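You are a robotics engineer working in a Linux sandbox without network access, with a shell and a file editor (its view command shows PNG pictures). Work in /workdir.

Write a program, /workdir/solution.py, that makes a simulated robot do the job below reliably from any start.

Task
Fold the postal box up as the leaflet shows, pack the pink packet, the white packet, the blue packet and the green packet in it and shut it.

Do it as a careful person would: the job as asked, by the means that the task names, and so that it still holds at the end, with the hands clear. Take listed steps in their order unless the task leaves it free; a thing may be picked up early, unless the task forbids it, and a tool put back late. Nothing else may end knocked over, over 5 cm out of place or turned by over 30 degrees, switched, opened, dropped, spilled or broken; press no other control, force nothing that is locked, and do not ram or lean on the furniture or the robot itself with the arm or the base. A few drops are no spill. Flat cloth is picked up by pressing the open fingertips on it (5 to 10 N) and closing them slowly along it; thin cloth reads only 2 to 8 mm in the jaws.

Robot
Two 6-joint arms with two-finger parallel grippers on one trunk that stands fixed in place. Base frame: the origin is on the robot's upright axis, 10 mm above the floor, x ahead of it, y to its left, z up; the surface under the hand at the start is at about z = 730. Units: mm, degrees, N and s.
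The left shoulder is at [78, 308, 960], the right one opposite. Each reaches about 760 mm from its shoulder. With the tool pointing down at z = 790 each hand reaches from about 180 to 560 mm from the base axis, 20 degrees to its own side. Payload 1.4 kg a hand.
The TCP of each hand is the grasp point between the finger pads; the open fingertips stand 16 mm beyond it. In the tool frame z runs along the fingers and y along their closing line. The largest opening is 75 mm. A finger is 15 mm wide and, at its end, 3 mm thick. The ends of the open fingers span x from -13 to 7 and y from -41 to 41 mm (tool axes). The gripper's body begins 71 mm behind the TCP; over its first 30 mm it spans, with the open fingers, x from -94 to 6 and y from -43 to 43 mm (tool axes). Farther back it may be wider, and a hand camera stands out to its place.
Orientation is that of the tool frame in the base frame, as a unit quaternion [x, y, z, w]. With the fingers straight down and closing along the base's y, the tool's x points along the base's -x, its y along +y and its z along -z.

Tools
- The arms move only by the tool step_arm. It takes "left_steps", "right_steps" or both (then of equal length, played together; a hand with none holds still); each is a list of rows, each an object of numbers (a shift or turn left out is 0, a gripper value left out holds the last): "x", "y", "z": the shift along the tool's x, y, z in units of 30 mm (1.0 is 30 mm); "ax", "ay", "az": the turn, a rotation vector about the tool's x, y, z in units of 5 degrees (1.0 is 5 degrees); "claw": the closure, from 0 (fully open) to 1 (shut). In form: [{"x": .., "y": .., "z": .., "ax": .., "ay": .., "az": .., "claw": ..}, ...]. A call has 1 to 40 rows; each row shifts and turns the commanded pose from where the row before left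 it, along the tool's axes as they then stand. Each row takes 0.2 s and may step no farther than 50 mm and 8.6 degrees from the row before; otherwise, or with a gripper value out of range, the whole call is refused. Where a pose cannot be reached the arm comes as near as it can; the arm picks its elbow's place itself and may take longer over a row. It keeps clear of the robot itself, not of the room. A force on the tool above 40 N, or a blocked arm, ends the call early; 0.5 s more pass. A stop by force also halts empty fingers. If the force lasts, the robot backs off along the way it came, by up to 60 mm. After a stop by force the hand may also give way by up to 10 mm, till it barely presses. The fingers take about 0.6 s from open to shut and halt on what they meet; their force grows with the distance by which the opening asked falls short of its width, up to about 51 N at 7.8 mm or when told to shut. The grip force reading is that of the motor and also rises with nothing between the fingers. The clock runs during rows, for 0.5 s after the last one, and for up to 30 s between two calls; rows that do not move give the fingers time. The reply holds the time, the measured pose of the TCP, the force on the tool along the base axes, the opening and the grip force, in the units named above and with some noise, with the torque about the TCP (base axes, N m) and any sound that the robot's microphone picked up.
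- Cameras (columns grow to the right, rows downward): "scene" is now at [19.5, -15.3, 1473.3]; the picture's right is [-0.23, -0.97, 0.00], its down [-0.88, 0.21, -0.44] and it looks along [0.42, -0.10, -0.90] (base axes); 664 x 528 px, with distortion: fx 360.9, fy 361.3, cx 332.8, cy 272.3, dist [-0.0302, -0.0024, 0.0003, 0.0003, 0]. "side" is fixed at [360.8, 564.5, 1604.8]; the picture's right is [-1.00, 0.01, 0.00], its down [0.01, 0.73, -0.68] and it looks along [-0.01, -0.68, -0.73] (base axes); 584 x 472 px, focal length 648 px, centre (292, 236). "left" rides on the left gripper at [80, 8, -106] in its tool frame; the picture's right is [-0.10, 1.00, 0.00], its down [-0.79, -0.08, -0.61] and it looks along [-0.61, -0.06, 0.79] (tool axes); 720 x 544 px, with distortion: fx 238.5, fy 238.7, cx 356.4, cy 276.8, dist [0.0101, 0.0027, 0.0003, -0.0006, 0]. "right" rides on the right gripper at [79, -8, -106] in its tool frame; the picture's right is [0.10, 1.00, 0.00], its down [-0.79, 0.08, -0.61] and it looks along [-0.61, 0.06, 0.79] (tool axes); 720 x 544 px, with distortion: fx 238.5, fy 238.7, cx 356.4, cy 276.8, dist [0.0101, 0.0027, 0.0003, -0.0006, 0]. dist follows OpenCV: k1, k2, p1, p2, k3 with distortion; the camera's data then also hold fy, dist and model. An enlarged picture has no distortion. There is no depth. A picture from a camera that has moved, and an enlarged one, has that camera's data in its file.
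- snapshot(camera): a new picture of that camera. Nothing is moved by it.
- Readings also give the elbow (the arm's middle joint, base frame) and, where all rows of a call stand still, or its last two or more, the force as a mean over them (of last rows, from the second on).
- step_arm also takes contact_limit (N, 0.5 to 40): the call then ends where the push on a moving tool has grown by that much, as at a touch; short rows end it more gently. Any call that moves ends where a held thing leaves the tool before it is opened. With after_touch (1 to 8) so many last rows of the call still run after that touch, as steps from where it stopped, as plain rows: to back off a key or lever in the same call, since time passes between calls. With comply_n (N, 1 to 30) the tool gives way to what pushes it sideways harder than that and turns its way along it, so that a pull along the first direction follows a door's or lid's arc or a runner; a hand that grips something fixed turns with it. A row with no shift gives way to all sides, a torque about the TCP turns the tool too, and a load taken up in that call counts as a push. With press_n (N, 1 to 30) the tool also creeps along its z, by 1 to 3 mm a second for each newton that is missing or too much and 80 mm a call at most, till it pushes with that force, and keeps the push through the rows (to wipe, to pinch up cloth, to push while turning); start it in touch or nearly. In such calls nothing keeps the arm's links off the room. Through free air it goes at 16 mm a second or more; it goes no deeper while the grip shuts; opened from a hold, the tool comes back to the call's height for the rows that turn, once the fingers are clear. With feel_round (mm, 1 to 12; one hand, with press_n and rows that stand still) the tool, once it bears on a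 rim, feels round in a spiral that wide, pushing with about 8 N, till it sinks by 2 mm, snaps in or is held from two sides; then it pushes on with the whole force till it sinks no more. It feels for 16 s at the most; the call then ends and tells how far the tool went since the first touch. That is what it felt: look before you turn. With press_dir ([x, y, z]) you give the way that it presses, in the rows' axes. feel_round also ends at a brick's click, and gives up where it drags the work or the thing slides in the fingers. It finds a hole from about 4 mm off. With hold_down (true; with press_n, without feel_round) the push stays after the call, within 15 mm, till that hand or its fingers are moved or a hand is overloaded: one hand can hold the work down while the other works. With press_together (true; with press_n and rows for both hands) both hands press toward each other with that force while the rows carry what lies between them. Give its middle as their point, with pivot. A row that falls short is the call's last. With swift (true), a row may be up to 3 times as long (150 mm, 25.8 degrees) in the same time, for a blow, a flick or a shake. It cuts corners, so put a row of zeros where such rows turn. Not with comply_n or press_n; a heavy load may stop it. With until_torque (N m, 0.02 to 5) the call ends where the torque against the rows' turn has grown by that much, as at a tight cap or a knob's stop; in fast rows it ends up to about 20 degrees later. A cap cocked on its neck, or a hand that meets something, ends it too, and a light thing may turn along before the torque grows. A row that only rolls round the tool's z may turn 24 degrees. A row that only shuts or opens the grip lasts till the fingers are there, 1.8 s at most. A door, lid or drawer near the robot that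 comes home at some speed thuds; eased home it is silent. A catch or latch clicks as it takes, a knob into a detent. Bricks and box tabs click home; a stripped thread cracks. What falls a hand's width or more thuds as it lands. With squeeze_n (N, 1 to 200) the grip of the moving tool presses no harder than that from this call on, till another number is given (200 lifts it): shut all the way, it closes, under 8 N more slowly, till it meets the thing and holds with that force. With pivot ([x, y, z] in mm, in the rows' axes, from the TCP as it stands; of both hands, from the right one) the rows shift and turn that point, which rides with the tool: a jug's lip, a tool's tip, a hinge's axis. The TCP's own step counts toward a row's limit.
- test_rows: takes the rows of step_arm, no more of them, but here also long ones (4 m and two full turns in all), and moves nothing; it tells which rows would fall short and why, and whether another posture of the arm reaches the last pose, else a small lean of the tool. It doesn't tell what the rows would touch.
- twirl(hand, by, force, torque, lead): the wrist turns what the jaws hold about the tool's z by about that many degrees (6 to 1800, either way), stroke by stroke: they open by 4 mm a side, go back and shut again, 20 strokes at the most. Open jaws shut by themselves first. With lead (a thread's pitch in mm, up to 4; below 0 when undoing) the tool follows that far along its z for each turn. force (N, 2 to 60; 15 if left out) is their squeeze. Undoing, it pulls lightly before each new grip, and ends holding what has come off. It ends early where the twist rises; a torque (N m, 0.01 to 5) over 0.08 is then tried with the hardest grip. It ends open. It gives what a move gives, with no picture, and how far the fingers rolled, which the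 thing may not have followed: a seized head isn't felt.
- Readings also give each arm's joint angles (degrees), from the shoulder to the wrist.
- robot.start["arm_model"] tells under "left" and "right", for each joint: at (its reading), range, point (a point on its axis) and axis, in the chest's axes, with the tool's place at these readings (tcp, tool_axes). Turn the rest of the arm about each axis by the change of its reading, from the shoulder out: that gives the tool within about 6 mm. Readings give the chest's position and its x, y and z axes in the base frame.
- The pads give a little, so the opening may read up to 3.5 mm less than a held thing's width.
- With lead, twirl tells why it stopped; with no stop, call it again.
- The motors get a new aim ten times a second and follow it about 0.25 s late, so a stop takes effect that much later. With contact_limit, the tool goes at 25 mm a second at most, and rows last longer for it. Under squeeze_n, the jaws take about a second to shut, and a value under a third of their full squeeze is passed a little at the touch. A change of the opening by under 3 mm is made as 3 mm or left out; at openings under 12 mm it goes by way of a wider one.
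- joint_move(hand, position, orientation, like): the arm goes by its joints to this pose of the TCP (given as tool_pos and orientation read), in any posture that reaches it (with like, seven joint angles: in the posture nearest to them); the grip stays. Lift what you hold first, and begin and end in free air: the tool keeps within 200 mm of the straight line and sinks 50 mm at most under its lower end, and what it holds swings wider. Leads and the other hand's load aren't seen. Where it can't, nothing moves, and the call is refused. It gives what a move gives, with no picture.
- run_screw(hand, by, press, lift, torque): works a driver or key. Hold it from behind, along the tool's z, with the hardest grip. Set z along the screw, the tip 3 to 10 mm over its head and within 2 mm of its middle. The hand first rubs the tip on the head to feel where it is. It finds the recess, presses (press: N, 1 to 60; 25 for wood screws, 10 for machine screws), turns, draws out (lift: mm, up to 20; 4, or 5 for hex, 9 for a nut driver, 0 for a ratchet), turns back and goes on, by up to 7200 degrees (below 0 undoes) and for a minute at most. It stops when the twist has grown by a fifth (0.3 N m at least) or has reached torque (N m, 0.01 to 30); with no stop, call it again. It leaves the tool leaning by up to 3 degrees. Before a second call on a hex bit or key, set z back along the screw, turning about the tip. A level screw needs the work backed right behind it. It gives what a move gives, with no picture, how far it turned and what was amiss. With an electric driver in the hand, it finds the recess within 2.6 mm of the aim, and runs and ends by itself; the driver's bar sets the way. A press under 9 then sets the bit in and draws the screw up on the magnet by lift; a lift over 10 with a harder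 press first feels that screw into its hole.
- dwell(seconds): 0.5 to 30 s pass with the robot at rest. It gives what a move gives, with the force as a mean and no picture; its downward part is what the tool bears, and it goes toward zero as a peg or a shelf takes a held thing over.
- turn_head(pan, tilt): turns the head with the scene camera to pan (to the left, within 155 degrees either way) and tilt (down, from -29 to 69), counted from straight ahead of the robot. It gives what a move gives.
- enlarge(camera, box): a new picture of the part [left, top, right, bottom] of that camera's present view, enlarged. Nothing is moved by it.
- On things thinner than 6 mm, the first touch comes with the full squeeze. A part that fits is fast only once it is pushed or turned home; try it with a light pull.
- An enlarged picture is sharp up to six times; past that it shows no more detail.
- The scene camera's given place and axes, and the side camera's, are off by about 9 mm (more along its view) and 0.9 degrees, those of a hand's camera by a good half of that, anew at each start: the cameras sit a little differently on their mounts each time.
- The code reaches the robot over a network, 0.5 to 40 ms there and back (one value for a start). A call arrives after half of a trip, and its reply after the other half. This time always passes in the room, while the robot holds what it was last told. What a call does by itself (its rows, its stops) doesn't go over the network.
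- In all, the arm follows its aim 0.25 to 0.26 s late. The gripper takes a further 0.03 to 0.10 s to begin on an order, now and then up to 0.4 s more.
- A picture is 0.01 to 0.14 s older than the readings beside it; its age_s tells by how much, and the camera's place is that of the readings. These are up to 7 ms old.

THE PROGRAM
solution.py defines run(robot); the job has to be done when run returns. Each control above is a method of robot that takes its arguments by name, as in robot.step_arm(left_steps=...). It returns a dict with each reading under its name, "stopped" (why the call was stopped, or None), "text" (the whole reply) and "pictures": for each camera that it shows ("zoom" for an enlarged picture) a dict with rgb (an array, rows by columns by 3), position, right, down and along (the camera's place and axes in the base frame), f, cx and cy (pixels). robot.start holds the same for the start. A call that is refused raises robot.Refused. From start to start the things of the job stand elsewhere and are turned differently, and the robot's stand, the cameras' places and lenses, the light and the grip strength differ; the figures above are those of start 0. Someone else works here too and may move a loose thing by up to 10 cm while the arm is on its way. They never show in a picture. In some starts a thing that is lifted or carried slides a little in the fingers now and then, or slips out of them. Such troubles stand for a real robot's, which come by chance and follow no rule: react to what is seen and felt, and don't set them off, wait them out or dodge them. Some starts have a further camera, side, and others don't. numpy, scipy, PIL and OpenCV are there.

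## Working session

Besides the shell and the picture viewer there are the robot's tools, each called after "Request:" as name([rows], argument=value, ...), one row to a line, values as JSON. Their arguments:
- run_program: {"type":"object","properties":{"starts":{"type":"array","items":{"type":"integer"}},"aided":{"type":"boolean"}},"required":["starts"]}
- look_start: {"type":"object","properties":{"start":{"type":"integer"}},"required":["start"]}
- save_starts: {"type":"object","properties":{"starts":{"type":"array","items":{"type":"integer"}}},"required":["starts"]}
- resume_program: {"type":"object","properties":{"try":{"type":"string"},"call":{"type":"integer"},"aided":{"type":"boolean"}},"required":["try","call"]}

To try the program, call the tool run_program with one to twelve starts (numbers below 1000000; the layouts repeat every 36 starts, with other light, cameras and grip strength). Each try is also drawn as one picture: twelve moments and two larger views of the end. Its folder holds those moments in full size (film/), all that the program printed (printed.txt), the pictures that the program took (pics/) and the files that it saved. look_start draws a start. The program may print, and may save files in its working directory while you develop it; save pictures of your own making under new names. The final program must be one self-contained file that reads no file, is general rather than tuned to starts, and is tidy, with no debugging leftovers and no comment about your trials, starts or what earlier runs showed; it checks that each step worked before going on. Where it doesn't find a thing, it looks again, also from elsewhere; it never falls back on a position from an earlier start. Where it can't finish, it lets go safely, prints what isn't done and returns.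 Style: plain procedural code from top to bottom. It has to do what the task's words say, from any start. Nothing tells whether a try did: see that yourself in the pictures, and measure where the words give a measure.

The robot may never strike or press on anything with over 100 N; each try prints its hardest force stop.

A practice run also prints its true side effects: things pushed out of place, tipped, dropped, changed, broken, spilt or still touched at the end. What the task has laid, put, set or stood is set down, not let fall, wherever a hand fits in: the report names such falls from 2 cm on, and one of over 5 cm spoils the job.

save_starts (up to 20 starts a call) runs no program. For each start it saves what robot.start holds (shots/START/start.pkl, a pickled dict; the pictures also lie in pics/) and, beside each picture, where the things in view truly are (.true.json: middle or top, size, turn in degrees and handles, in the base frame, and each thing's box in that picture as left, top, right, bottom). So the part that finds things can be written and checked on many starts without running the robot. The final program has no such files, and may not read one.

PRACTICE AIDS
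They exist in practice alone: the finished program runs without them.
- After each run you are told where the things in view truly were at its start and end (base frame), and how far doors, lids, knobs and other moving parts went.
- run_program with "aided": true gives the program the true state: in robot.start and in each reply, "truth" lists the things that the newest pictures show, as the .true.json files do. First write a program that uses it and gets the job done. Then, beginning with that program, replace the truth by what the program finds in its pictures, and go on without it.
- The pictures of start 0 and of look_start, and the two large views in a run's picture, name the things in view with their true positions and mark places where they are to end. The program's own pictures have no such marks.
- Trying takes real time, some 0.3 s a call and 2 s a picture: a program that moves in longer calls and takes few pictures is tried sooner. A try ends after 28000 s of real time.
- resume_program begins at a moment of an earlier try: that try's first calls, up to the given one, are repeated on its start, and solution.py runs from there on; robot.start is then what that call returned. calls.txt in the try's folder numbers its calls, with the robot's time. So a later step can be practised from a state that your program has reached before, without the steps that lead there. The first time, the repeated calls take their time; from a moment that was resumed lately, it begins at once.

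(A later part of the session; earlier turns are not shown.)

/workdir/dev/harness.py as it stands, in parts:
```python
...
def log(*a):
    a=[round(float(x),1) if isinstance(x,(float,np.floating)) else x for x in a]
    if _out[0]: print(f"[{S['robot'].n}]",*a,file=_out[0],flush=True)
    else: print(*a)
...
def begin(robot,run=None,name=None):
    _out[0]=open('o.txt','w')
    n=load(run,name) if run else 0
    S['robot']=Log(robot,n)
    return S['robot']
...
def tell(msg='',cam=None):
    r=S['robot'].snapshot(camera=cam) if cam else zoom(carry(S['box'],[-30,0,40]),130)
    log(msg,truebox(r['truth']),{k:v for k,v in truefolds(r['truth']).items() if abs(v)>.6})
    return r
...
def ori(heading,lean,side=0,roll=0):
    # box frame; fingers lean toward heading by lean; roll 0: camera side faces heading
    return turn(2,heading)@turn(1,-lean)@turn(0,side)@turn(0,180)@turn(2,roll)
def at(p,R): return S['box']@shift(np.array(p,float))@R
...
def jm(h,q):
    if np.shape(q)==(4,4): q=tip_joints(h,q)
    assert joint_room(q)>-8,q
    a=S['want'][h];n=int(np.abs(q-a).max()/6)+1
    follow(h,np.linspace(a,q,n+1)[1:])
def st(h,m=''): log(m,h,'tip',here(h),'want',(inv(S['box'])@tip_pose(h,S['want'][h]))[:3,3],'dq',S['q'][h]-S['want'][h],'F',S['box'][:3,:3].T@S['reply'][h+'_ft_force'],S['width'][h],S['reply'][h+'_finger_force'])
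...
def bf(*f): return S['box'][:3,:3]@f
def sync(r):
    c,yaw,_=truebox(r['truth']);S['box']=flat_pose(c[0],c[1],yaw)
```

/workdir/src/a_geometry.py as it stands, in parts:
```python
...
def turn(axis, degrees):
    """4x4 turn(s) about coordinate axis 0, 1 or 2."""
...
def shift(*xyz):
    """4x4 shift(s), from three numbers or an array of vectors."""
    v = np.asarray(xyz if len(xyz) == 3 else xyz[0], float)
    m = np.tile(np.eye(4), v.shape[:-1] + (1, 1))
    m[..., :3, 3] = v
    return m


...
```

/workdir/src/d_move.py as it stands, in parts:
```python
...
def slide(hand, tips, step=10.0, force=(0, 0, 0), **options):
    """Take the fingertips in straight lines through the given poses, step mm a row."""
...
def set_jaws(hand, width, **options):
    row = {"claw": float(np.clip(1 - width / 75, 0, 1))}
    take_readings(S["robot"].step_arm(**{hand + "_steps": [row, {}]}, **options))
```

View /workdir/dev/a.png

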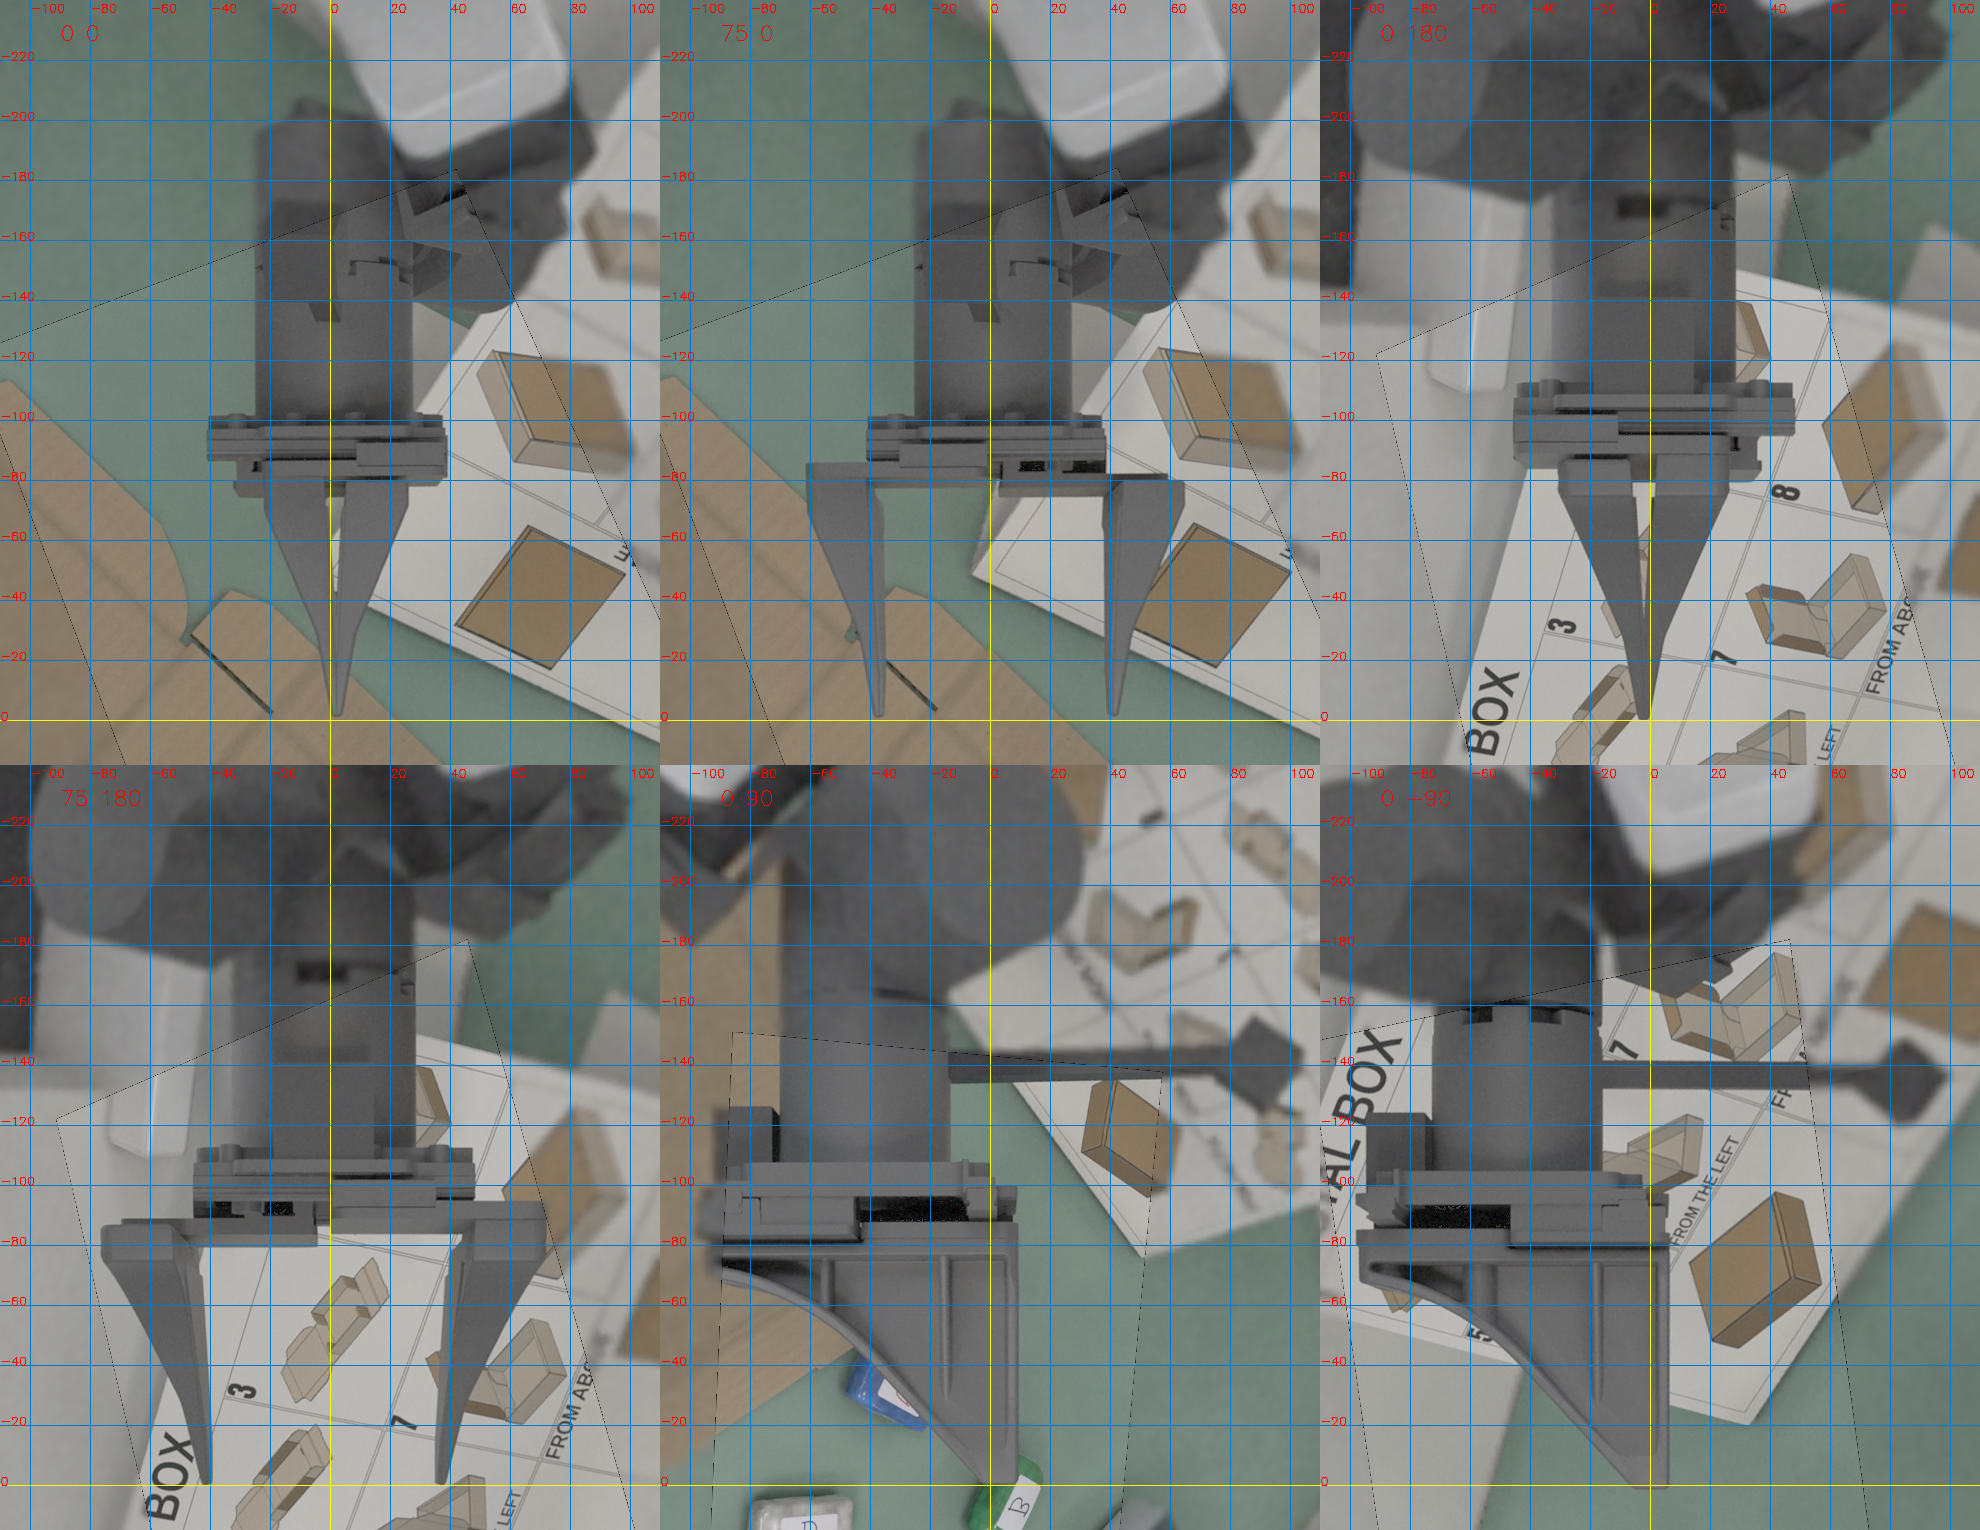

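```bash
cd /workdir && cat > solution.py <<'E'
exec(open('/workdir/dev/harness.py').read())
def run(robot):
    robot=begin(robot,12,'cal')
    h='right'
    for s,top,sq,press in ((1,30,8,20),(-1,45,8,15)):
        set_jaws(h,75,squeeze_n=sq)
        R=ori(0,10,0,180) # tool y = +v
        log('TEST',s,top)
        def P(d,w,phi,z=3): return S['box']@shift(30*s,s*(106.5-d),z)@turn(0,s*phi)@shift(0,s*w/2,0)@R
        jm(h,P(22,75,-2,80));slide(h,P(22,75,-2,10));st(h);slide(h,P(22,75,-2),2);st(h,'down')
        slide(h,P(22,75,-2),2,(0,0,-press),finger=-30*s);st(h,'press')
        slide(h,[P(22,70,-2)]*6,2,(0,0,-press),finger=-32*s,jaws=0);st(h,'closed');tell(cam=h)
        d=S['width'][h]-48
        for phi in range(5,top+1,5):
            w=S['width'][h]
            slide(h,P(d,w,phi),2,(0,0,-press),finger=-w/2*s);st(h,f'up {phi}');tell(cam=h)
        set_jaws(h,75);tell('open',h)
        slide(h,P(d,w,top,80));sync(tell('after'));robot.dwell(seconds=10);tell('later')
E
```

```text
(no output)
```

Request:
resume_program(try="012_start25", call=94, aided=true)

```text
start 25: the program ran to its end; ended at 230 s after 56 calls; force stops 0; side effects: none; picture: runs/015_start25/film.png
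truly, at the start (base frame, mm): postal box middle [399.0, -1.0, 736.0], turned 151.0 degrees; packet middle [579.0, 335.0, 748.0], turned -2.0 degrees; postal box inside top [398.0, -2.0, 738.0], turned 151.0 degrees; packet middle [517.0, 255.0, 744.0], turned 3.0 degrees; packet middle [587.0, 162.0, 745.0], turned -153.0 degrees; packet middle [694.0, 255.0, 749.0], turned -61.0 degrees; postal box back wall middle [344.0, -103.0, 736.0], turned to -0.0 degrees (shut 90.0, open 0.0); postal box right back ear middle [229.0, -40.0, 736.0], turned to 0.0 degrees (shut 90.0, open 0.0); postal box lid middle [291.0, -200.0, 736.0], turned to 0.0 degrees (shut 90.0, open 0.0); postal box right side middle [284.0, 61.0, 736.0], turned to 0.0 degrees (shut 90.0, open 0.0); postal box right lid wing middle [183.0, -145.0, 736.0], turned to 0.0 degrees (shut 90.0, open 0.0); postal box left back ear middle [459.0, -164.0, 736.0], turned to 0.0 degrees (shut 90.0, open 0.0); postal box left side middle [514.0, -63.0, 736.0], turned to 0.0 degrees (shut 90.0, open 0.0); postal box right front ear middle [340.0, 165.0, 736.0], turned to -0.0 degrees (shut 90.0, open 0.0); postal box left lid wing middle [395.0, -260.0, 736.0], turned to 0.0 degrees (shut 90.0, open 0.0); postal box front wall middle [454.0, 101.0, 736.0], turned to -0.0 degrees (shut 90.0, open 0.0)
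truly, at the end (base frame, mm): postal box middle [400.0, -5.0, 736.0], turned 151.0 degrees; packet middle [579.0, 335.0, 748.0], turned -2.0 degrees; postal box inside top [399.0, -6.0, 738.0], turned 151.0 degrees; packet middle [517.0, 255.0, 744.0], turned 3.0 degrees; packet middle [587.0, 162.0, 745.0], turned -153.0 degrees; packet middle [694.0, 255.0, 749.0], turned -61.0 degrees; postal box left side middle [514.0, -69.0, 736.0], turned to 0.1 degrees (shut 90.0, open 0.0); postal box left back ear middle [457.0, -169.0, 736.0], turned to 0.1 degrees (shut 90.0, open 0.0); postal box back wall middle [343.0, -106.0, 736.0], turned to -0.0 degrees (shut 90.0, open 0.0); postal box left front ear middle [571.0, 33.0, 736.0], turned to 0.0 degrees (shut 90.0, open 0.0); postal box front wall middle [457.0, 96.0, 736.0], turned to 0.0 degrees (shut 90.0, open 0.0); postal box wall top middle [470.0, 120.0, 736.0], turned to -0.0 degrees (shut 90.0, open 0.0); postal box left lid wing middle [392.0, -264.0, 736.0], turned to 0.0 degrees (shut 90.0, open 0.0); postal box lid middle [289.0, -202.0, 736.0], turned to 0.0 degrees (shut 90.0, open 0.0); postal box right side middle [286.0, 59.0, 736.0], turned to 0.8 degrees (shut 90.0, open 0.0); postal box inner wall middle [483.0, 143.0, 736.0], turned to -0.0 degrees (shut 90.0, open 0.0)
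truly, parts that move: postal box back wall turns from 90 (shut) to 0 (open) degrees: -0 at the start, -0 to -0 on the way, -0 at the end; postal box right back ear turns from 90 (shut) to 0 (open) degrees: 0 at the start, 0 to 0 on the way, 0 at the end; postal box lid turns from 90 (shut) to 0 (open) degrees: 0 at the start, -0.1 to 0 on the way, 0 at the end; postal box right side turns from 90 (shut) to 0 (open) degrees: 0 at the start, 0 to 14.6 on the way, 0.8 at the end; postal box right lid wing turns from 90 (shut) to 0 (open) degrees: 0 at the start, 0 to 0 on the way, 0 at the end; postal box left back ear turns from 90 (shut) to 0 (open) degrees: 0 at the start, 0 to 0.1 on the way, 0.1 at the end; postal box left side turns from 90 (shut) to 0 (open) degrees: 0 at the start, 0 to 9 on the way, 0.1 at the end; postal box right front ear turns from 90 (shut) to 0 (open) degrees: -0 at the start, -0 to -0 on the way, 0 at the end
```

```bash
cd /workdir && dev/o
```

```text
/workdir/runs/015_start25
[95] TEST 1 30
[97]  right tip [ 29.4 123.9   5.9] want [ 29.9 122.    8.7] dq [ 0.2  0.4 -0.  -0.1  0.   0.2] F [ 1.  -0.3  1.9] 75.0 0.0
[98] down right tip [ 28.8 123.    2.3] want [ 29.9 122.    1.7] dq [ 0.1 -0.1  0.1  0.2 -0.1  0.2] F [-1.1  0.2  2.2] 75.0 0.0
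[99] press right tip [ 27.5 124.4  -0.6] want [ 29.9 122.    1.7] dq [ 0.1 -0.   0.6 -0.3 -0.4  0.1] F [ 4.  -0.3 21.1] 75.0 0.0
[100] closed right tip [ 27.2 122.8  -0.5] want [ 29.9 119.5   1.7] dq [ 0.3  0.1  0.3  0.1 -0.3  0.2] F [ 0.8  0.7 19.4] 66.6 11.2
[101]  ([398.0, 0.0, 736.0], 62.0, 0) {}
[102] up 5 right tip [ 27.3 121.3   2.6] want [ 29.9 121.1   5.9] dq [ 0.5  0.8 -0.8  1.   1.3  0.2] F [-3.5  2.4 19.7] 66.2 10.1
[103]  ([398.0, 0.0, 736.0], 62.0, 0) {'right side': 8.0}
[104] up 10 right tip [ 27.1 120.4   5.5] want [ 29.9 120.5   8.7] dq [ 0.6  0.8 -0.9  1.2  1.7  0.1] F [ 1.4  1.1 21.6] 65.7 7.6
[105]  ([398.0, 0.0, 736.0], 62.0, 0) {'right side': 14.6}
[106] up 15 right tip [ 27.7 114.9   6.4] want [ 29.9 119.6  11.5] dq [-0.1  0.8 -0.6  0.5  1.4 -0.5] F [-5.6  0.7 19.8] 47.2 0.1
[107]  ([397.0, 0.0, 736.0], 62.0, 0) {'right side': 0.8}
[108] up 20 right tip [ 28.3 100.4   3.4] want [ 29.9 110.1  11. ] dq [-0.6  1.4 -1.1  0.5  1.6 -0.4] F [ 2.4 -3.  19.3] 13.3 0.1
[109]  ([396.0, 2.0, 736.0], 62.0, 0) {'right side': 0.8}
[110] up 25 right tip [28.1 92.2  0.5] want [29.9 93.9  5.8] dq [ 0.1  1.  -0.9  0.6  1.2  0.3] F [-3.7  2.1 19.3] 0.0 33.2
[111]  ([394.0, 2.0, 736.0], 62.0, 0) {'right side': 0.8}
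[112] up 30 right tip [28.3 90.9  0. ] want [29.9 87.9  3. ] dq [ 0.2  0.8 -0.7  0.7 -0.2  0.7] F [-2.8  3.6 19. ] 0.0 33.2
[113]  ([394.0, 2.0, 736.0], 62.0, 0) {'right side': 0.8}
[115] open ([394.0, 2.0, 736.0], 62.0, 0) {'right side': 0.8}
[117] after ([403.0, -6.0, 736.0], 61.0, 0) {'right side': 0.8}
[119] later ([403.0, -6.0, 736.0], 61.0, 0) {'right side': 0.8}
[120] TEST -1 45
[122]  right tip [ -29.5 -119.8    7.4] want [ -30.  -121.9    8.7] dq [ 0.2  0.3 -0.2  0.2 -0.1  0.3] F [ 1.8 -1.8  2.2] 75.0 0.1
[123] down right tip [ -30.7 -120.     2.3] want [ -30.  -121.9    1.7] dq [ 0.2  0.2 -0.5  0.9  0.1  0.1] F [-2.3  2.6  2.5] 75.0 0.2
[124] press right tip [ -32.2 -121.5    0.3] want [ -30.  -121.9    1.7] dq [0.1 0.2 0.  0.3 0.5 0.1] F [ 5.1 -3.5 14.9] 74.8 0.1
[125] closed right tip [ -32.  -119.9    0.3] want [ -30.  -119.4    1.8] dq [ 0.   0.1  0.2 -0.1  0.5  0. ] F [-1.3  0.4 13.9] 68.5 7.3
[126]  ([404.0, -6.0, 736.0], 61.0, 0) {}
[127] up 5 right tip [ -31.2 -118.     4.5] want [ -30.1 -120.1    6. ] dq [-0.1 -0.   0.3  0.  -0.6 -0. ] F [ 4.5 -2.8 13.7] 68.2 5.1
[128]  ([404.0, -6.0, 736.0], 61.0, 0) {'left side': 9.0}
[129] up 10 right tip [ -32.5 -112.9    5.7] want [ -30.1 -119.5    8.9] dq [ 0.3  0.   0.6  0.4 -0.6  0.6] F [ 3.3 -1.2 14.9] 50.4 0.0
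[130]  ([405.0, -7.0, 736.0], 61.0, 0) {}
[131] up 15 right tip [ -32.5 -103.3    5.3] want [ -30.1 -110.3    9.5] dq [ 0.4  0.1  0.7  0.2 -0.5  0.3] F [ 5.8 -2.3 13.4] 24.7 0.0
[132]  ([408.0, -8.0, 736.0], 60.0, 0) {'right side': 0.8}
[133] up 20 right tip [-32.3 -93.    2.1] want [-30.1 -97.6   7.2] dq [-0.   0.3  0.3  0.2 -1.   0.3] F [ 5.9 -2.7 11.9] 0.0 0.1
[134]  ([410.0, -9.0, 736.0], 60.0, 0) {'right side': 0.8}
[135] up 25 right tip [-31.5 -90.1   1.4] want [-30.1 -86.    3. ] dq [-0.3  0.3  0.1 -0.7  0.6 -0.3] F [ 2.2 -3.4 11.9] 0.0 0.1
[136]  ([410.0, -9.0, 736.0], 60.0, 0) {'right side': 0.8}
[137] up 30 right tip [-31.6 -89.8   0.8] want [-30.1 -86.    3. ] dq [-0.4  0.5 -0.1 -0.4  0.2 -0.3] F [-0.4 -1.7 14.5] 0.0 0.0
[138]  ([410.0, -9.0, 736.0], 60.0, 0) {'right side': 0.8}
[139] up 35 right tip [-31.5 -89.8   0.8] want [-30.1 -86.    3. ] dq [-0.3  0.6 -0.2 -0.5  0.5 -0.2] F [ 2.9 -2.1 15.2] 0.0 0.1
[140]  ([410.0, -9.0, 736.0], 60.0, 0) {'right side': 0.8}
[141] up 40 right tip [-31.6 -89.7   0.4] want [-30.1 -86.    3. ] dq [-0.4  0.5  0.1 -0.8  0.2 -0.5] F [ 0.6 -2.6 15.4] 0.0 0.0
[142]  ([410.0, -9.0, 736.0], 60.0, 0) {'right side': 0.8}
[143] up 45 right tip [-31.5 -89.5   0.5] want [-30.1 -86.    3. ] dq [-0.4  0.6 -0.2 -0.5  0.3 -0. ] F [ 2.  -3.2 15.6] 0.0 0.2
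[144]  ([410.0, -9.0, 736.0], 60.0, 0) {'right side': 0.8}
[146] open ([410.0, -9.0, 736.0], 60.0, 0) {'right side': 0.8}
[148] after ([400.0, -5.0, 736.0], 61.0, 0) {'right side': 0.8}
[150] later ([400.0, -5.0, 736.0], 61.0, 0) {'right side': 0.8}
```

```bash
cd /workdir && cat > solution.py <<'E'
exec(open('/workdir/dev/harness.py').read())
def run(robot):
    robot=begin(robot,12,'cal')
    h='right'
    R=ori(0,10,0,180) # tool y = +v
    set_jaws(h,75)
    jm(h,at((0,0,60),R));slide(h,at((0,0,10),R));slide(h,at((0,0,3),R),3);slide(h,at((0,0,3),R),3,(0,0,-20));st(h)
    for w in (68,60,52):
        set_jaws(h,w);st(h,f'w {w}')
    slide(h,at((0,0,3),R),3);slide(h,at((0,0,60),R));sync(tell())
    for s,top,press in ((1,25,20),(-1,30,14)):
        set_jaws(h,75)
        log('TEST',s,top)
        def P(d,w,phi,z=3): return S['box']@shift(30*s,s*(106.5-d),z)@turn(0,s*phi)@shift(0,s*w/2,0)@R
        jm(h,P(22,75,-1.5,80));slide(h,P(22,75,-1.5,10));slide(h,P(22,75,-1.5),2);st(h,'down')
        slide(h,P(22,75,-1.5),2,(0,0,-press),finger=-32*s);st(h,'press')
        slide(h,[P(20,68,-1.5)]*3,2,(0,0,-press),finger=-32*s,jaws=65);st(h,'closed');tell(cam=h)
        slide(h,P(12,58,top),3,(0,0,-press),finger=-30*s,jaws=[62,52]);st(h,'up');tell(cam=h)
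        slide(h,P(12,58,top),3);set_jaws(h,75);tell('open',h)
        slide(h,P(12,58,top,80));sync(tell('after'));robot.dwell(seconds=10);tell('later')
E
```

```text
(no output)
```

Request:
resume_program(try="012_start25", call=94, aided=true)

```text
start 25: the program ran to its end; ended at 223 s after 43 calls; force stops 0; side effects: none; picture: runs/016_start25/film.png
truly, at the start (base frame, mm): postal box middle [399.0, -1.0, 736.0], turned 151.0 degrees; packet middle [579.0, 335.0, 748.0], turned -2.0 degrees; postal box inside top [398.0, -2.0, 738.0], turned 151.0 degrees; packet middle [517.0, 255.0, 744.0], turned 3.0 degrees; packet middle [587.0, 162.0, 745.0], turned -153.0 degrees; packet middle [694.0, 255.0, 749.0], turned -61.0 degrees; postal box back wall middle [344.0, -103.0, 736.0], turned to -0.0 degrees (shut 90.0, open 0.0); postal box right back ear middle [229.0, -40.0, 736.0], turned to 0.0 degrees (shut 90.0, open 0.0); postal box lid middle [291.0, -200.0, 736.0], turned to 0.0 degrees (shut 90.0, open 0.0); postal box right side middle [284.0, 61.0, 736.0], turned to 0.0 degrees (shut 90.0, open 0.0); postal box right lid wing middle [183.0, -145.0, 736.0], turned to 0.0 degrees (shut 90.0, open 0.0); postal box left back ear middle [459.0, -164.0, 736.0], turned to 0.0 degrees (shut 90.0, open 0.0); postal box left side middle [514.0, -63.0, 736.0], turned to 0.0 degrees (shut 90.0, open 0.0); postal box right front ear middle [340.0, 165.0, 736.0], turned to -0.0 degrees (shut 90.0, open 0.0); postal box left lid wing middle [395.0, -260.0, 736.0], turned to 0.0 degrees (shut 90.0, open 0.0); postal box front wall middle [454.0, 101.0, 736.0], turned to -0.0 degrees (shut 90.0, open 0.0)
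truly, at the end (base frame, mm): postal box middle [400.0, -2.0, 736.0], turned 151.0 degrees; packet middle [579.0, 335.0, 748.0], turned -2.0 degrees; postal box inside top [399.0, -3.0, 738.0], turned 151.0 degrees; packet middle [517.0, 255.0, 744.0], turned 3.0 degrees; packet middle [587.0, 162.0, 745.0], turned -153.0 degrees; packet middle [694.0, 255.0, 749.0], turned -61.0 degrees; postal box left side middle [514.0, -65.0, 736.0], turned to 0.0 degrees (shut 90.0, open 0.0); postal box left back ear middle [459.0, -166.0, 736.0], turned to 0.0 degrees (shut 90.0, open 0.0); postal box back wall middle [344.0, -103.0, 736.0], turned to 0.0 degrees (shut 90.0, open 0.0); postal box left front ear middle [571.0, 38.0, 736.0], turned to 0.0 degrees (shut 90.0, open 0.0); postal box front wall middle [455.0, 100.0, 736.0], turned to 0.0 degrees (shut 90.0, open 0.0); postal box left lid wing middle [395.0, -261.0, 736.0], turned to 0.0 degrees (shut 90.0, open 0.0); postal box wall top middle [469.0, 124.0, 736.0], turned to -0.0 degrees (shut 90.0, open 0.0); postal box leaflet middle [721.0, -131.0, 867.0], turned -140.0 degrees; postal box lid middle [291.0, -200.0, 736.0], turned to -0.0 degrees (shut 90.0, open 0.0); postal box inner wall middle [482.0, 147.0, 736.0], turned to -0.0 degrees (shut 90.0, open 0.0)
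truly, parts that move: postal box back wall turns from 90 (shut) to 0 (open) degrees: -0 at the start, -0 to -0 on the way, 0 at the end; postal box right back ear turns from 90 (shut) to 0 (open) degrees: 0 at the start, 0 to 0 on the way, 0 at the end; postal box lid turns from 90 (shut) to 0 (open) degrees: 0 at the start, 0 to 0 on the way, -0 at the end; postal box right side turns from 90 (shut) to 0 (open) degrees: 0 at the start, 0 to 2.9 on the way, 2.9 at the end; postal box right lid wing turns from 90 (shut) to 0 (open) degrees: 0 at the start, 0 to 0 on the way, 0 at the end; postal box left back ear turns from 90 (shut) to 0 (open) degrees: 0 at the start, 0 to 0 on the way, 0 at the end; postal box left side turns from 90 (shut) to 0 (open) degrees: 0 at the start, 0 to 0.5 on the way, 0 at the end; postal box right front ear turns from 90 (shut) to 0 (open) degrees: -0 at the start, -0 to 0.1 on the way, 0.1 at the end
```

```bash
cd /workdir && dev/o
```

```text
/workdir/runs/016_start25
[99]  right tip [-3.1  2.8  0.5] want [-0.1  0.   3. ] dq [ 0.2  0.   0.6 -0.1 -0.   0.3] F [ 3.5 -0.9 22.1] 74.9 0.0
[100] w 68 right tip [-2.9  2.8  0.5] want [-0.1  0.   3. ] dq [ 0.2 -0.1  0.9 -0.4 -0.   0.3] F [ 2.4 -0.5 22.3] 68.8 4.3
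[101] w 60 right tip [-2.7  3.   0.5] want [-0.1  0.   3. ] dq [ 0.2 -0.2  1.1 -0.7 -0.1  0.3] F [ 1.8 -0.3 21.2] 60.8 5.0
[102] w 52 right tip [-2.6  2.9  0.5] want [-0.1  0.   3. ] dq [ 0.1 -0.2  1.  -0.6 -0.2  0.3] F [ 0.6 -0.  20.1] 52.9 5.7
[105]  ([399.0, -1.0, 736.0], 61.0, 0) {}
[106] TEST 1 25
[109] down right tip [ 30.3 123.    2.6] want [ 29.9 122.    2. ] dq [ 0.1 -0.2  0.2 -0.2  0.   0.2] F [-5.8  0.7  3. ] 74.8 0.1
[110] press right tip [ 29.1 124.3  -0.7] want [ 29.9 122.    2. ] dq [ 0.2  0.3  0.2 -0.3 -0.2  0.2] F [-4.7  1.  19.1] 74.8 0.1
[111] closed right tip [ 29.  121.7  -0.4] want [ 29.9 120.5   2.1] dq [ 0.2  0.4 -0.2  0.2  0.1 -0. ] F [ 2.3  0.9 19.1] 66.6 10.0
[112]  ([398.0, -1.0, 736.0], 62.0, 0) {}
[113] up right tip [ 29.7 117.9  11.7] want [ 29.9 120.8  15.2] dq [ 0.   0.4 -0.2 -0.1  1.1  0.2] F [-3.5  1.5 19.6] 52.5 0.1
[114]  ([400.0, -1.0, 736.0], 61.0, 0) {'right side': 2.9}
[117] open ([400.0, -2.0, 736.0], 61.0, 0) {'right side': 2.9}
[119] after ([401.0, -3.0, 736.0], 61.0, 0) {'right side': 2.9}
[121] later ([401.0, -3.0, 736.0], 61.0, 0) {'right side': 2.9}
[122] TEST -1 30
[125] down right tip [ -29.2 -120.2    2.7] want [ -30.1 -122.     2. ] dq [ 0.2 -0.1  0.   0.1  0.1  0.3] F [ 2.4 -1.8  2. ] 75.0 0.0
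[126] press right tip [ -30.5 -121.5    0.5] want [ -30.1 -122.     2. ] dq [ 0.1  0.2 -0.  -0.   0.3  0.2] F [-3.   2.7 13.9] 75.0 0.0
[127] closed right tip [ -30.1 -120.2    0.7] want [ -30.1 -120.5    2.1] dq [ 0.1  0.3 -0.3  0.2  0.2  0.1] F [ 3.  -2.  13.3] 66.2 6.7
[128]  ([401.0, -2.0, 736.0], 61.0, 0) {}
[129] up right tip [ -29.6 -112.6   14.5] want [ -30.1 -119.6   17.5] dq [ 0.5  0.1 -0.   0.8 -0.8  0.5] F [ 3.3 -0.2 12.6] 51.0 0.1
[130]  ([400.0, -2.0, 736.0], 61.0, 0) {'right side': 2.9}
[133] open ([400.0, -2.0, 736.0], 61.0, 0) {}
[135] after ([400.0, -2.0, 736.0], 61.0, 0) {}
[137] later ([400.0, -2.0, 736.0], 61.0, 0) {}
```

```bash
cd /workdir && cat > solution.py <<'E'
exec(open('/workdir/dev/harness.py').read())
def run(robot):
    robot=begin(robot,12,'cal')
    h='right'
    R=ori(0,10,0,180) # tool y = +v
    set_jaws(h,75)
    for s,top,press,push in ((1,25,30,0),(-1,25,24,6)):
        log('TEST',s,top)
        F=bf(0,-s*push,-press)
        def P(d,w,phi,z=3): return S['box']@shift(30*s,s*(106.5-d),z)@turn(0,s*phi)@shift(0,s*w/2,0)@R
        jm(h,P(22,75,-1.5,80));slide(h,P(22,75,-1.5,10));slide(h,P(22,75,-1.5),2);st(h,'down')
        slide(h,P(22,75,-1.5),2,(0,0,-press),finger=-32*s);st(h,'press')
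        slide(h,[P(20,68,-1.5)]*3,2,F,finger=-32*s,jaws=65);st(h,'closed');tell(cam=h)
        slide(h,P(12,58,top),3,F,finger=-30*s,jaws=[62,52]);st(h,'up');tell(cam=h)
        set_jaws(h,75);slide(h,P(12,58,top),3);tell('open',h)
        slide(h,P(12,58,top,80));sync(tell('after'))
        # second stroke: outer tip under the edge
        press=18;F=(0,0,-press)
        jm(h,P(22,75,0,80));slide(h,P(22,75,0,10));slide(h,P(22,75,0),2);slide(h,P(22,75,0),2,F,finger=-37*s);st(h,'press')
        w0=75
        for w,phi in ((62,3),(52,8),(42,14),(34,22),(28,30),(22,34)):
            slide(h,P(22,w,phi),2.5,F,finger=-w/2*s,jaws=[w0,w]);w0=w;st(h,f'{w} {phi}');tell(cam=h)
        slide(h,P(22,50,phi),5,F,finger=-25*s,jaws=[w0,50]);tell('open',h)
        slide(h,P(22,50,phi),5);slide(h,P(22,50,10,80),jaws=[50,75]);sync(tell('after'))
    jm(h,at((0,0,80),R));slide(h,at((0,0,10),R));slide(h,at((0,0,3),R),3)
    for f,u in ((4,-30),(10,-60)):
        slide(h,at((u,0,3),R),3,bf(-.4*f,0,-f));st(h);tell('drag',h)
    slide(h,at((-60,0,3),R),3);slide(h,at((-60,0,80),R))
E
```

```text
(no output)
```

Request:
resume_program(try="012_start25", call=94, aided=true)

```text
start 25: the program ran to its end; ended at 237 s after 78 calls; force stops 0; side effects: none; picture: runs/017_start25/film.png
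truly, at the start (base frame, mm): postal box middle [399.0, -1.0, 736.0], turned 151.0 degrees; packet middle [579.0, 335.0, 748.0], turned -2.0 degrees; postal box inside top [398.0, -2.0, 738.0], turned 151.0 degrees; packet middle [517.0, 255.0, 744.0], turned 3.0 degrees; packet middle [587.0, 162.0, 745.0], turned -153.0 degrees; packet middle [694.0, 255.0, 749.0], turned -61.0 degrees; postal box back wall middle [344.0, -103.0, 736.0], turned to -0.0 degrees (shut 90.0, open 0.0); postal box right back ear middle [229.0, -40.0, 736.0], turned to 0.0 degrees (shut 90.0, open 0.0); postal box lid middle [291.0, -200.0, 736.0], turned to 0.0 degrees (shut 90.0, open 0.0); postal box right side middle [284.0, 61.0, 736.0], turned to 0.0 degrees (shut 90.0, open 0.0); postal box right lid wing middle [183.0, -145.0, 736.0], turned to 0.0 degrees (shut 90.0, open 0.0); postal box left back ear middle [459.0, -164.0, 736.0], turned to 0.0 degrees (shut 90.0, open 0.0); postal box left side middle [514.0, -63.0, 736.0], turned to 0.0 degrees (shut 90.0, open 0.0); postal box right front ear middle [340.0, 165.0, 736.0], turned to -0.0 degrees (shut 90.0, open 0.0); postal box left lid wing middle [395.0, -260.0, 736.0], turned to 0.0 degrees (shut 90.0, open 0.0); postal box front wall middle [454.0, 101.0, 736.0], turned to -0.0 degrees (shut 90.0, open 0.0)
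truly, at the end (base frame, mm): postal box middle [362.0, -19.0, 736.0], turned 149.0 degrees; packet middle [579.0, 335.0, 748.0], turned -2.0 degrees; postal box inside top [362.0, -20.0, 738.0], turned 149.0 degrees; packet middle [517.0, 255.0, 744.0], turned 3.0 degrees; packet middle [587.0, 162.0, 745.0], turned -153.0 degrees; packet middle [694.0, 255.0, 749.0], turned -61.0 degrees; postal box back wall middle [303.0, -118.0, 736.0], turned to -0.0 degrees (shut 90.0, open 0.0); postal box left side middle [474.0, -86.0, 739.0], turned to 6.8 degrees (shut 90.0, open 0.0); postal box right side middle [251.0, 49.0, 736.0], turned to 0.0 degrees (shut 90.0, open 0.0); postal box front wall middle [422.0, 80.0, 736.0], turned to 0.2 degrees (shut 90.0, open 0.0); postal box left back ear middle [414.0, -185.0, 739.0], turned to 0.1 degrees (shut 90.0, open 0.0); postal box right back ear middle [191.0, -50.0, 736.0], turned to 0.0 degrees (shut 90.0, open 0.0); postal box wall top middle [436.0, 104.0, 736.0], turned to -0.0 degrees (shut 90.0, open 0.0); postal box left front ear middle [535.0, 14.0, 739.0], turned to 0.1 degrees (shut 90.0, open 0.0); postal box right front ear middle [311.0, 149.0, 736.0], turned to 0.1 degrees (shut 90.0, open 0.0); postal box inner wall middle [450.0, 127.0, 736.0], turned to -0.0 degrees (shut 90.0, open 0.0)
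truly, parts that move: postal box back wall turns from 90 (shut) to 0 (open) degrees: -0 at the start, -0 to 0.3 on the way, -0 at the end; postal box right back ear turns from 90 (shut) to 0 (open) degrees: 0 at the start, 0 to 0 on the way, 0 at the end; postal box lid turns from 90 (shut) to 0 (open) degrees: 0 at the start, -0.1 to 0 on the way, -0.1 at the end; postal box right side turns from 90 (shut) to 0 (open) degrees: 0 at the start, 0 to 0.4 on the way, 0 at the end; postal box right lid wing turns from 90 (shut) to 0 (open) degrees: 0 at the start, 0 to 0 on the way, 0 at the end; postal box left back ear turns from 90 (shut) to 0 (open) degrees: 0 at the start, 0 to 0.1 on the way, 0.1 at the end; postal box left side turns from 90 (shut) to 0 (open) degrees: 0 at the start, 0 to 32 on the way, 6.8 at the end; postal box right front ear turns from 90 (shut) to 0 (open) degrees: -0 at the start, -0 to 0.1 on the way, 0.1 at the end
```

```bash
cd /workdir && dev/o
```

```text
/workdir/runs/017_start25
[95] TEST 1 25
[98] down right tip [ 28.7 123.6   2.4] want [ 29.9 122.    2. ] dq [ 0.2 -0.2  0.3  0.   0.   0.2] F [-3.7  0.8  2.9] 74.9 0.0
[99] press right tip [ 22.8 126.   -7. ] want [ 29.9 122.    2. ] dq [ 0.3  1.1  0.2  0.4 -0.4  0.2] F [-2.4  1.  29. ] 75.0 0.1
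[100] closed right tip [ 23.7 122.7  -3.8] want [ 29.9 120.5   2.1] dq [ 0.2  0.8  0.   0.7 -0.  -0.1] F [-0.4  1.1 28.5] 66.4 7.1
[101]  ([398.0, -1.0, 736.0], 62.0, 0) {}
[102] up right tip [ 25.3 116.2   7. ] want [ 29.9 120.8  15.2] dq [0.1 0.8 0.  0.1 2.2 0.1] F [-2.2  0.9 28.9] 51.4 0.0
[103]  ([400.0, -2.0, 736.0], 61.0, 0) {}
[106] open ([400.0, -2.0, 736.0], 61.0, 0) {}
[108] after ([400.0, -2.0, 736.0], 61.0, 0) {}
[112] press right tip [ 29.4 123.4   0.8] want [ 29.9 122.    3. ] dq [ 0.   0.1  0.4 -0.5 -0.3  0. ] F [-2.4  0.8 17.5] 75.0 0.0
[113] 62 3 right tip [ 28.9 117.3   2.1] want [ 29.9 115.5   4.6] dq [ 0.5  0.5 -0.4  0.4  0.8  0.1] F [ 0.2  1.7 18.8] 61.8 0.1
[114]  ([399.0, -1.0, 736.0], 61.0, 0) {}
[115] 52 8 right tip [ 29.4 112.5   4.7] want [ 29.9 110.3   6.6] dq [ 0.3  0.2  0.1 -0.1  0.1 -0. ] F [ 0.4  1.2 19.2] 52.0 0.1
[116]  ([399.0, -1.0, 736.0], 61.0, 0) {}
[117] 42 14 right tip [ 29.2 106.6   6. ] want [ 29.9 104.9   8.1] dq [ 0.3  0.5 -0.5  0.5  0.3  0.1] F [-4.3  2.  18. ] 41.2 0.0
[118]  ([398.0, -1.0, 736.0], 62.0, 0) {}
[119] 34 22 right tip [ 29.8 101.5   7.2] want [ 29.9 100.3   9.3] dq [ 0.3  0.6 -0.8  0.6  0.5  0.3] F [-1.   1.3 15.8] 33.1 0.1
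[120]  ([398.0, 0.0, 736.0], 62.0, 0) {}
[121] 28 30 right tip [30.1 98.1  8.4] want [29.9 96.6 10. ] dq [ 0.1  0.8 -1.1  0.8 -0.2  0.3] F [-4.7  3.1 19.1] 29.2 0.1
[122]  ([398.0, 0.0, 736.0], 62.0, 0) {}
[123] 22 34 right tip [29.9 94.1  6.7] want [30.  93.6  9.1] dq [ 0.2  0.7 -1.   0.6  0.5  0.4] F [-2.7  3.2 18.7] 20.3 0.0
[124]  ([398.0, 0.0, 736.0], 62.0, 0) {}
[126] open ([398.0, 0.0, 736.0], 62.0, 0) {}
[129] after ([399.0, -1.0, 736.0], 62.0, 0) {}
[129] TEST -1 25
[132] down right tip [ -30.6 -122.1    3.4] want [ -30. -122.    2.] dq [-0.  -0.4  0.5 -0.2  0.1 -0. ] F [ 0.6 -0.9  2.1] 74.8 0.1
[133] press right tip [ -32.6 -122.3   -0.8] want [ -30. -122.    2.] dq [-0.   0.1  0.5 -0.3  0.5 -0.1] F [-1.6  0.9 23.9] 74.8 0.0
[134] closed right tip [ -33.  -113.6   -2.6] want [ -30.  -120.5    2.1] dq [ 0.3  0.1  1.  -0.  -0.6 -0. ] F [ 1.1 -5.2 22.6] 67.6 15.6
[135]  ([399.0, -1.0, 736.0], 62.0, 0) {}
[136] up right tip [ -34.4 -111.1    8.9] want [ -30.1 -120.7   15.2] dq [ 0.1  0.   0.7  1.  -1.9  0.4] F [ 2.1 -6.8 23.3] 54.1 9.1
[137]  ([396.0, 0.0, 736.0], 62.0, 0) {'left side': 32.0}
[140] open ([396.0, 1.0, 736.0], 62.0, 0) {'left side': 9.7}
[142] after ([396.0, 1.0, 736.0], 62.0, 0) {'left side': 9.7}
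[146] press right tip [ -30.7 -122.4    1. ] want [ -30.1 -122.     3. ] dq [ 0.1  0.3 -0.2  0.   0.3 -0.2] F [-5.6  4.5 18.1] 75.0 0.0
[147] 62 3 right tip [ -29.1 -119.3    3.3] want [ -30.1 -115.4    4.6] dq [-0.2  0.2 -0.  -0.8  0.3 -0.2] F [ 3.5 -3.  15.2] 61.8 0.8
[148]  ([395.0, 1.0, 736.0], 62.0, 0) {'left side': 13.3}
[149] 52 8 right tip [ -28.7 -119.3    6. ] want [ -30.1 -110.2    6.6] dq [-0.4  0.1  0.2 -1.8  1.1 -0.5] F [ 3.8 -4.1 16.2] 51.7 1.4
[150]  ([392.0, 3.0, 736.0], 62.0, 0) {'left side': 18.8}
[151] 42 14 right tip [ -28.8 -118.6    8.3] want [ -30.1 -104.8    8. ] dq [-0.7  0.4 -0.1 -2.1  1.6 -1. ] F [ 2.6 -3.8 15.4] 43.7 9.6
[152]  ([389.0, 4.0, 736.0], 62.0, 0) {'left side': 18.8}
[153] 34 22 right tip [ -30.  -117.     8.7] want [ -30.1 -100.2    9.3] dq [-1.1  0.7  0.1 -2.9  2.  -1. ] F [ 3.1 -5.6 13.8] 35.2 0.0
[154]  ([388.0, 5.0, 737.0], 62.0, 0) {}
[155] 28 30 right tip [ -30.1 -112.1    8.8] want [-30.1 -96.6  10. ] dq [-1.2  0.7  0.4 -3.5  1.4 -0.9] F [ 3.3 -6.6 13.6] 27.2 0.0
[156]  ([388.0, 5.0, 737.0], 62.0, 0) {'left side': 0.8}
[157] 22 34 right tip [ -30.9 -102.     7.2] want [-30.1 -93.6   9.1] dq [-0.8  0.5  0.4 -2.2  0.6 -0.6] F [ 0.3 -3.1 16.4] 23.1 0.0
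[158]  ([385.0, 12.0, 738.0], 59.0, 1) {'left side': 1.0}
[160] open ([384.0, 13.0, 737.0], 59.0, 1) {}
[163] after ([383.0, 13.0, 736.0], 59.0, 0) {'left side': 6.7}
[167]  right tip [-24.6   1.7   3.8] want [-30.1   0.    3. ] dq [ 0.3 -0.1  0.  -1.  -0.3  0.2] F [ 5.9 -0.7  2.4] 75.0 0.0
[168] drag ([375.0, 2.0, 736.0], 59.0, 0) {'left side': 6.7}
[169]  right tip [-56.4   3.1   2.8] want [-60.1   0.    3. ] dq [ 0.5 -0.2  0.4 -1.1 -0.2  0.4] F [7.4 0.  7.5] 75.0 0.0
[170] drag ([362.0, -19.0, 736.0], 59.0, 0) {'left side': 6.8}
```

```bash
cd /workdir && cat > dev/mont.py <<'E'
import sys,glob,cv2,numpy as np
run=sys.argv[1];pat=sys.argv[2] if len(sys.argv)>2 else '*';sel=sys.argv[3] if len(sys.argv)>3 else ':'
cols=int(sys.argv[4]) if len(sys.argv)>4 else 3;W=int(sys.argv[5]) if len(sys.argv)>5 else 500
crop=eval(sys.argv[6]) if len(sys.argv)>6 else None
d=sorted(glob.glob('/workdir/runs/*'),key=lambda x:int(x.split('/')[-1].split('_')[0]))[-1] if run=='last' else glob.glob(f'/workdir/runs/{run}*')[0] if '_' in run else glob.glob(f'/workdir/runs/{int(run):03d}_*')[0]
f=sorted(sum([glob.glob(f'{d}/pics/*{p}.png')+glob.glob(f'{d}/*_{p}.jpg') for p in pat.split(',')],[]),key=lambda x:(int(x.split('/')[-1].split('_')[0]),x))
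f=eval(f'f[{sel}]') if ':' in sel else [f[int(i)] for i in sel.split(',')]
ims=[]
for x in f:
    im=cv2.imread(x)
    if crop and not 'zoom' in x: im=im[crop[1]:crop[3],crop[0]:crop[2]]
    im=cv2.resize(im,(W,int(W*.79)),interpolation=cv2.INTER_AREA if im.shape[1]>W else cv2.INTER_CUBIC);im=(255*(im/255.)**.65).astype('u1')
    cv2.putText(im,x.split('/')[-1][:-4],(4,16),0,.5,(0,255,255),1);ims.append(im)
while len(ims)%cols: ims.append(ims[0]*0)
cv2.imwrite('/workdir/dev/a.png',np.vstack([np.hstack(ims[i:i+cols]) for i in range(0,len(ims),cols)]));print(d,len(f))
E
python3 dev/mont.py last right 1,2,11,12,13,14,15,16,17,18,19,20 4 400 "(220,150,500,370)"
```

```text
/workdir/runs/017_start25 12
```

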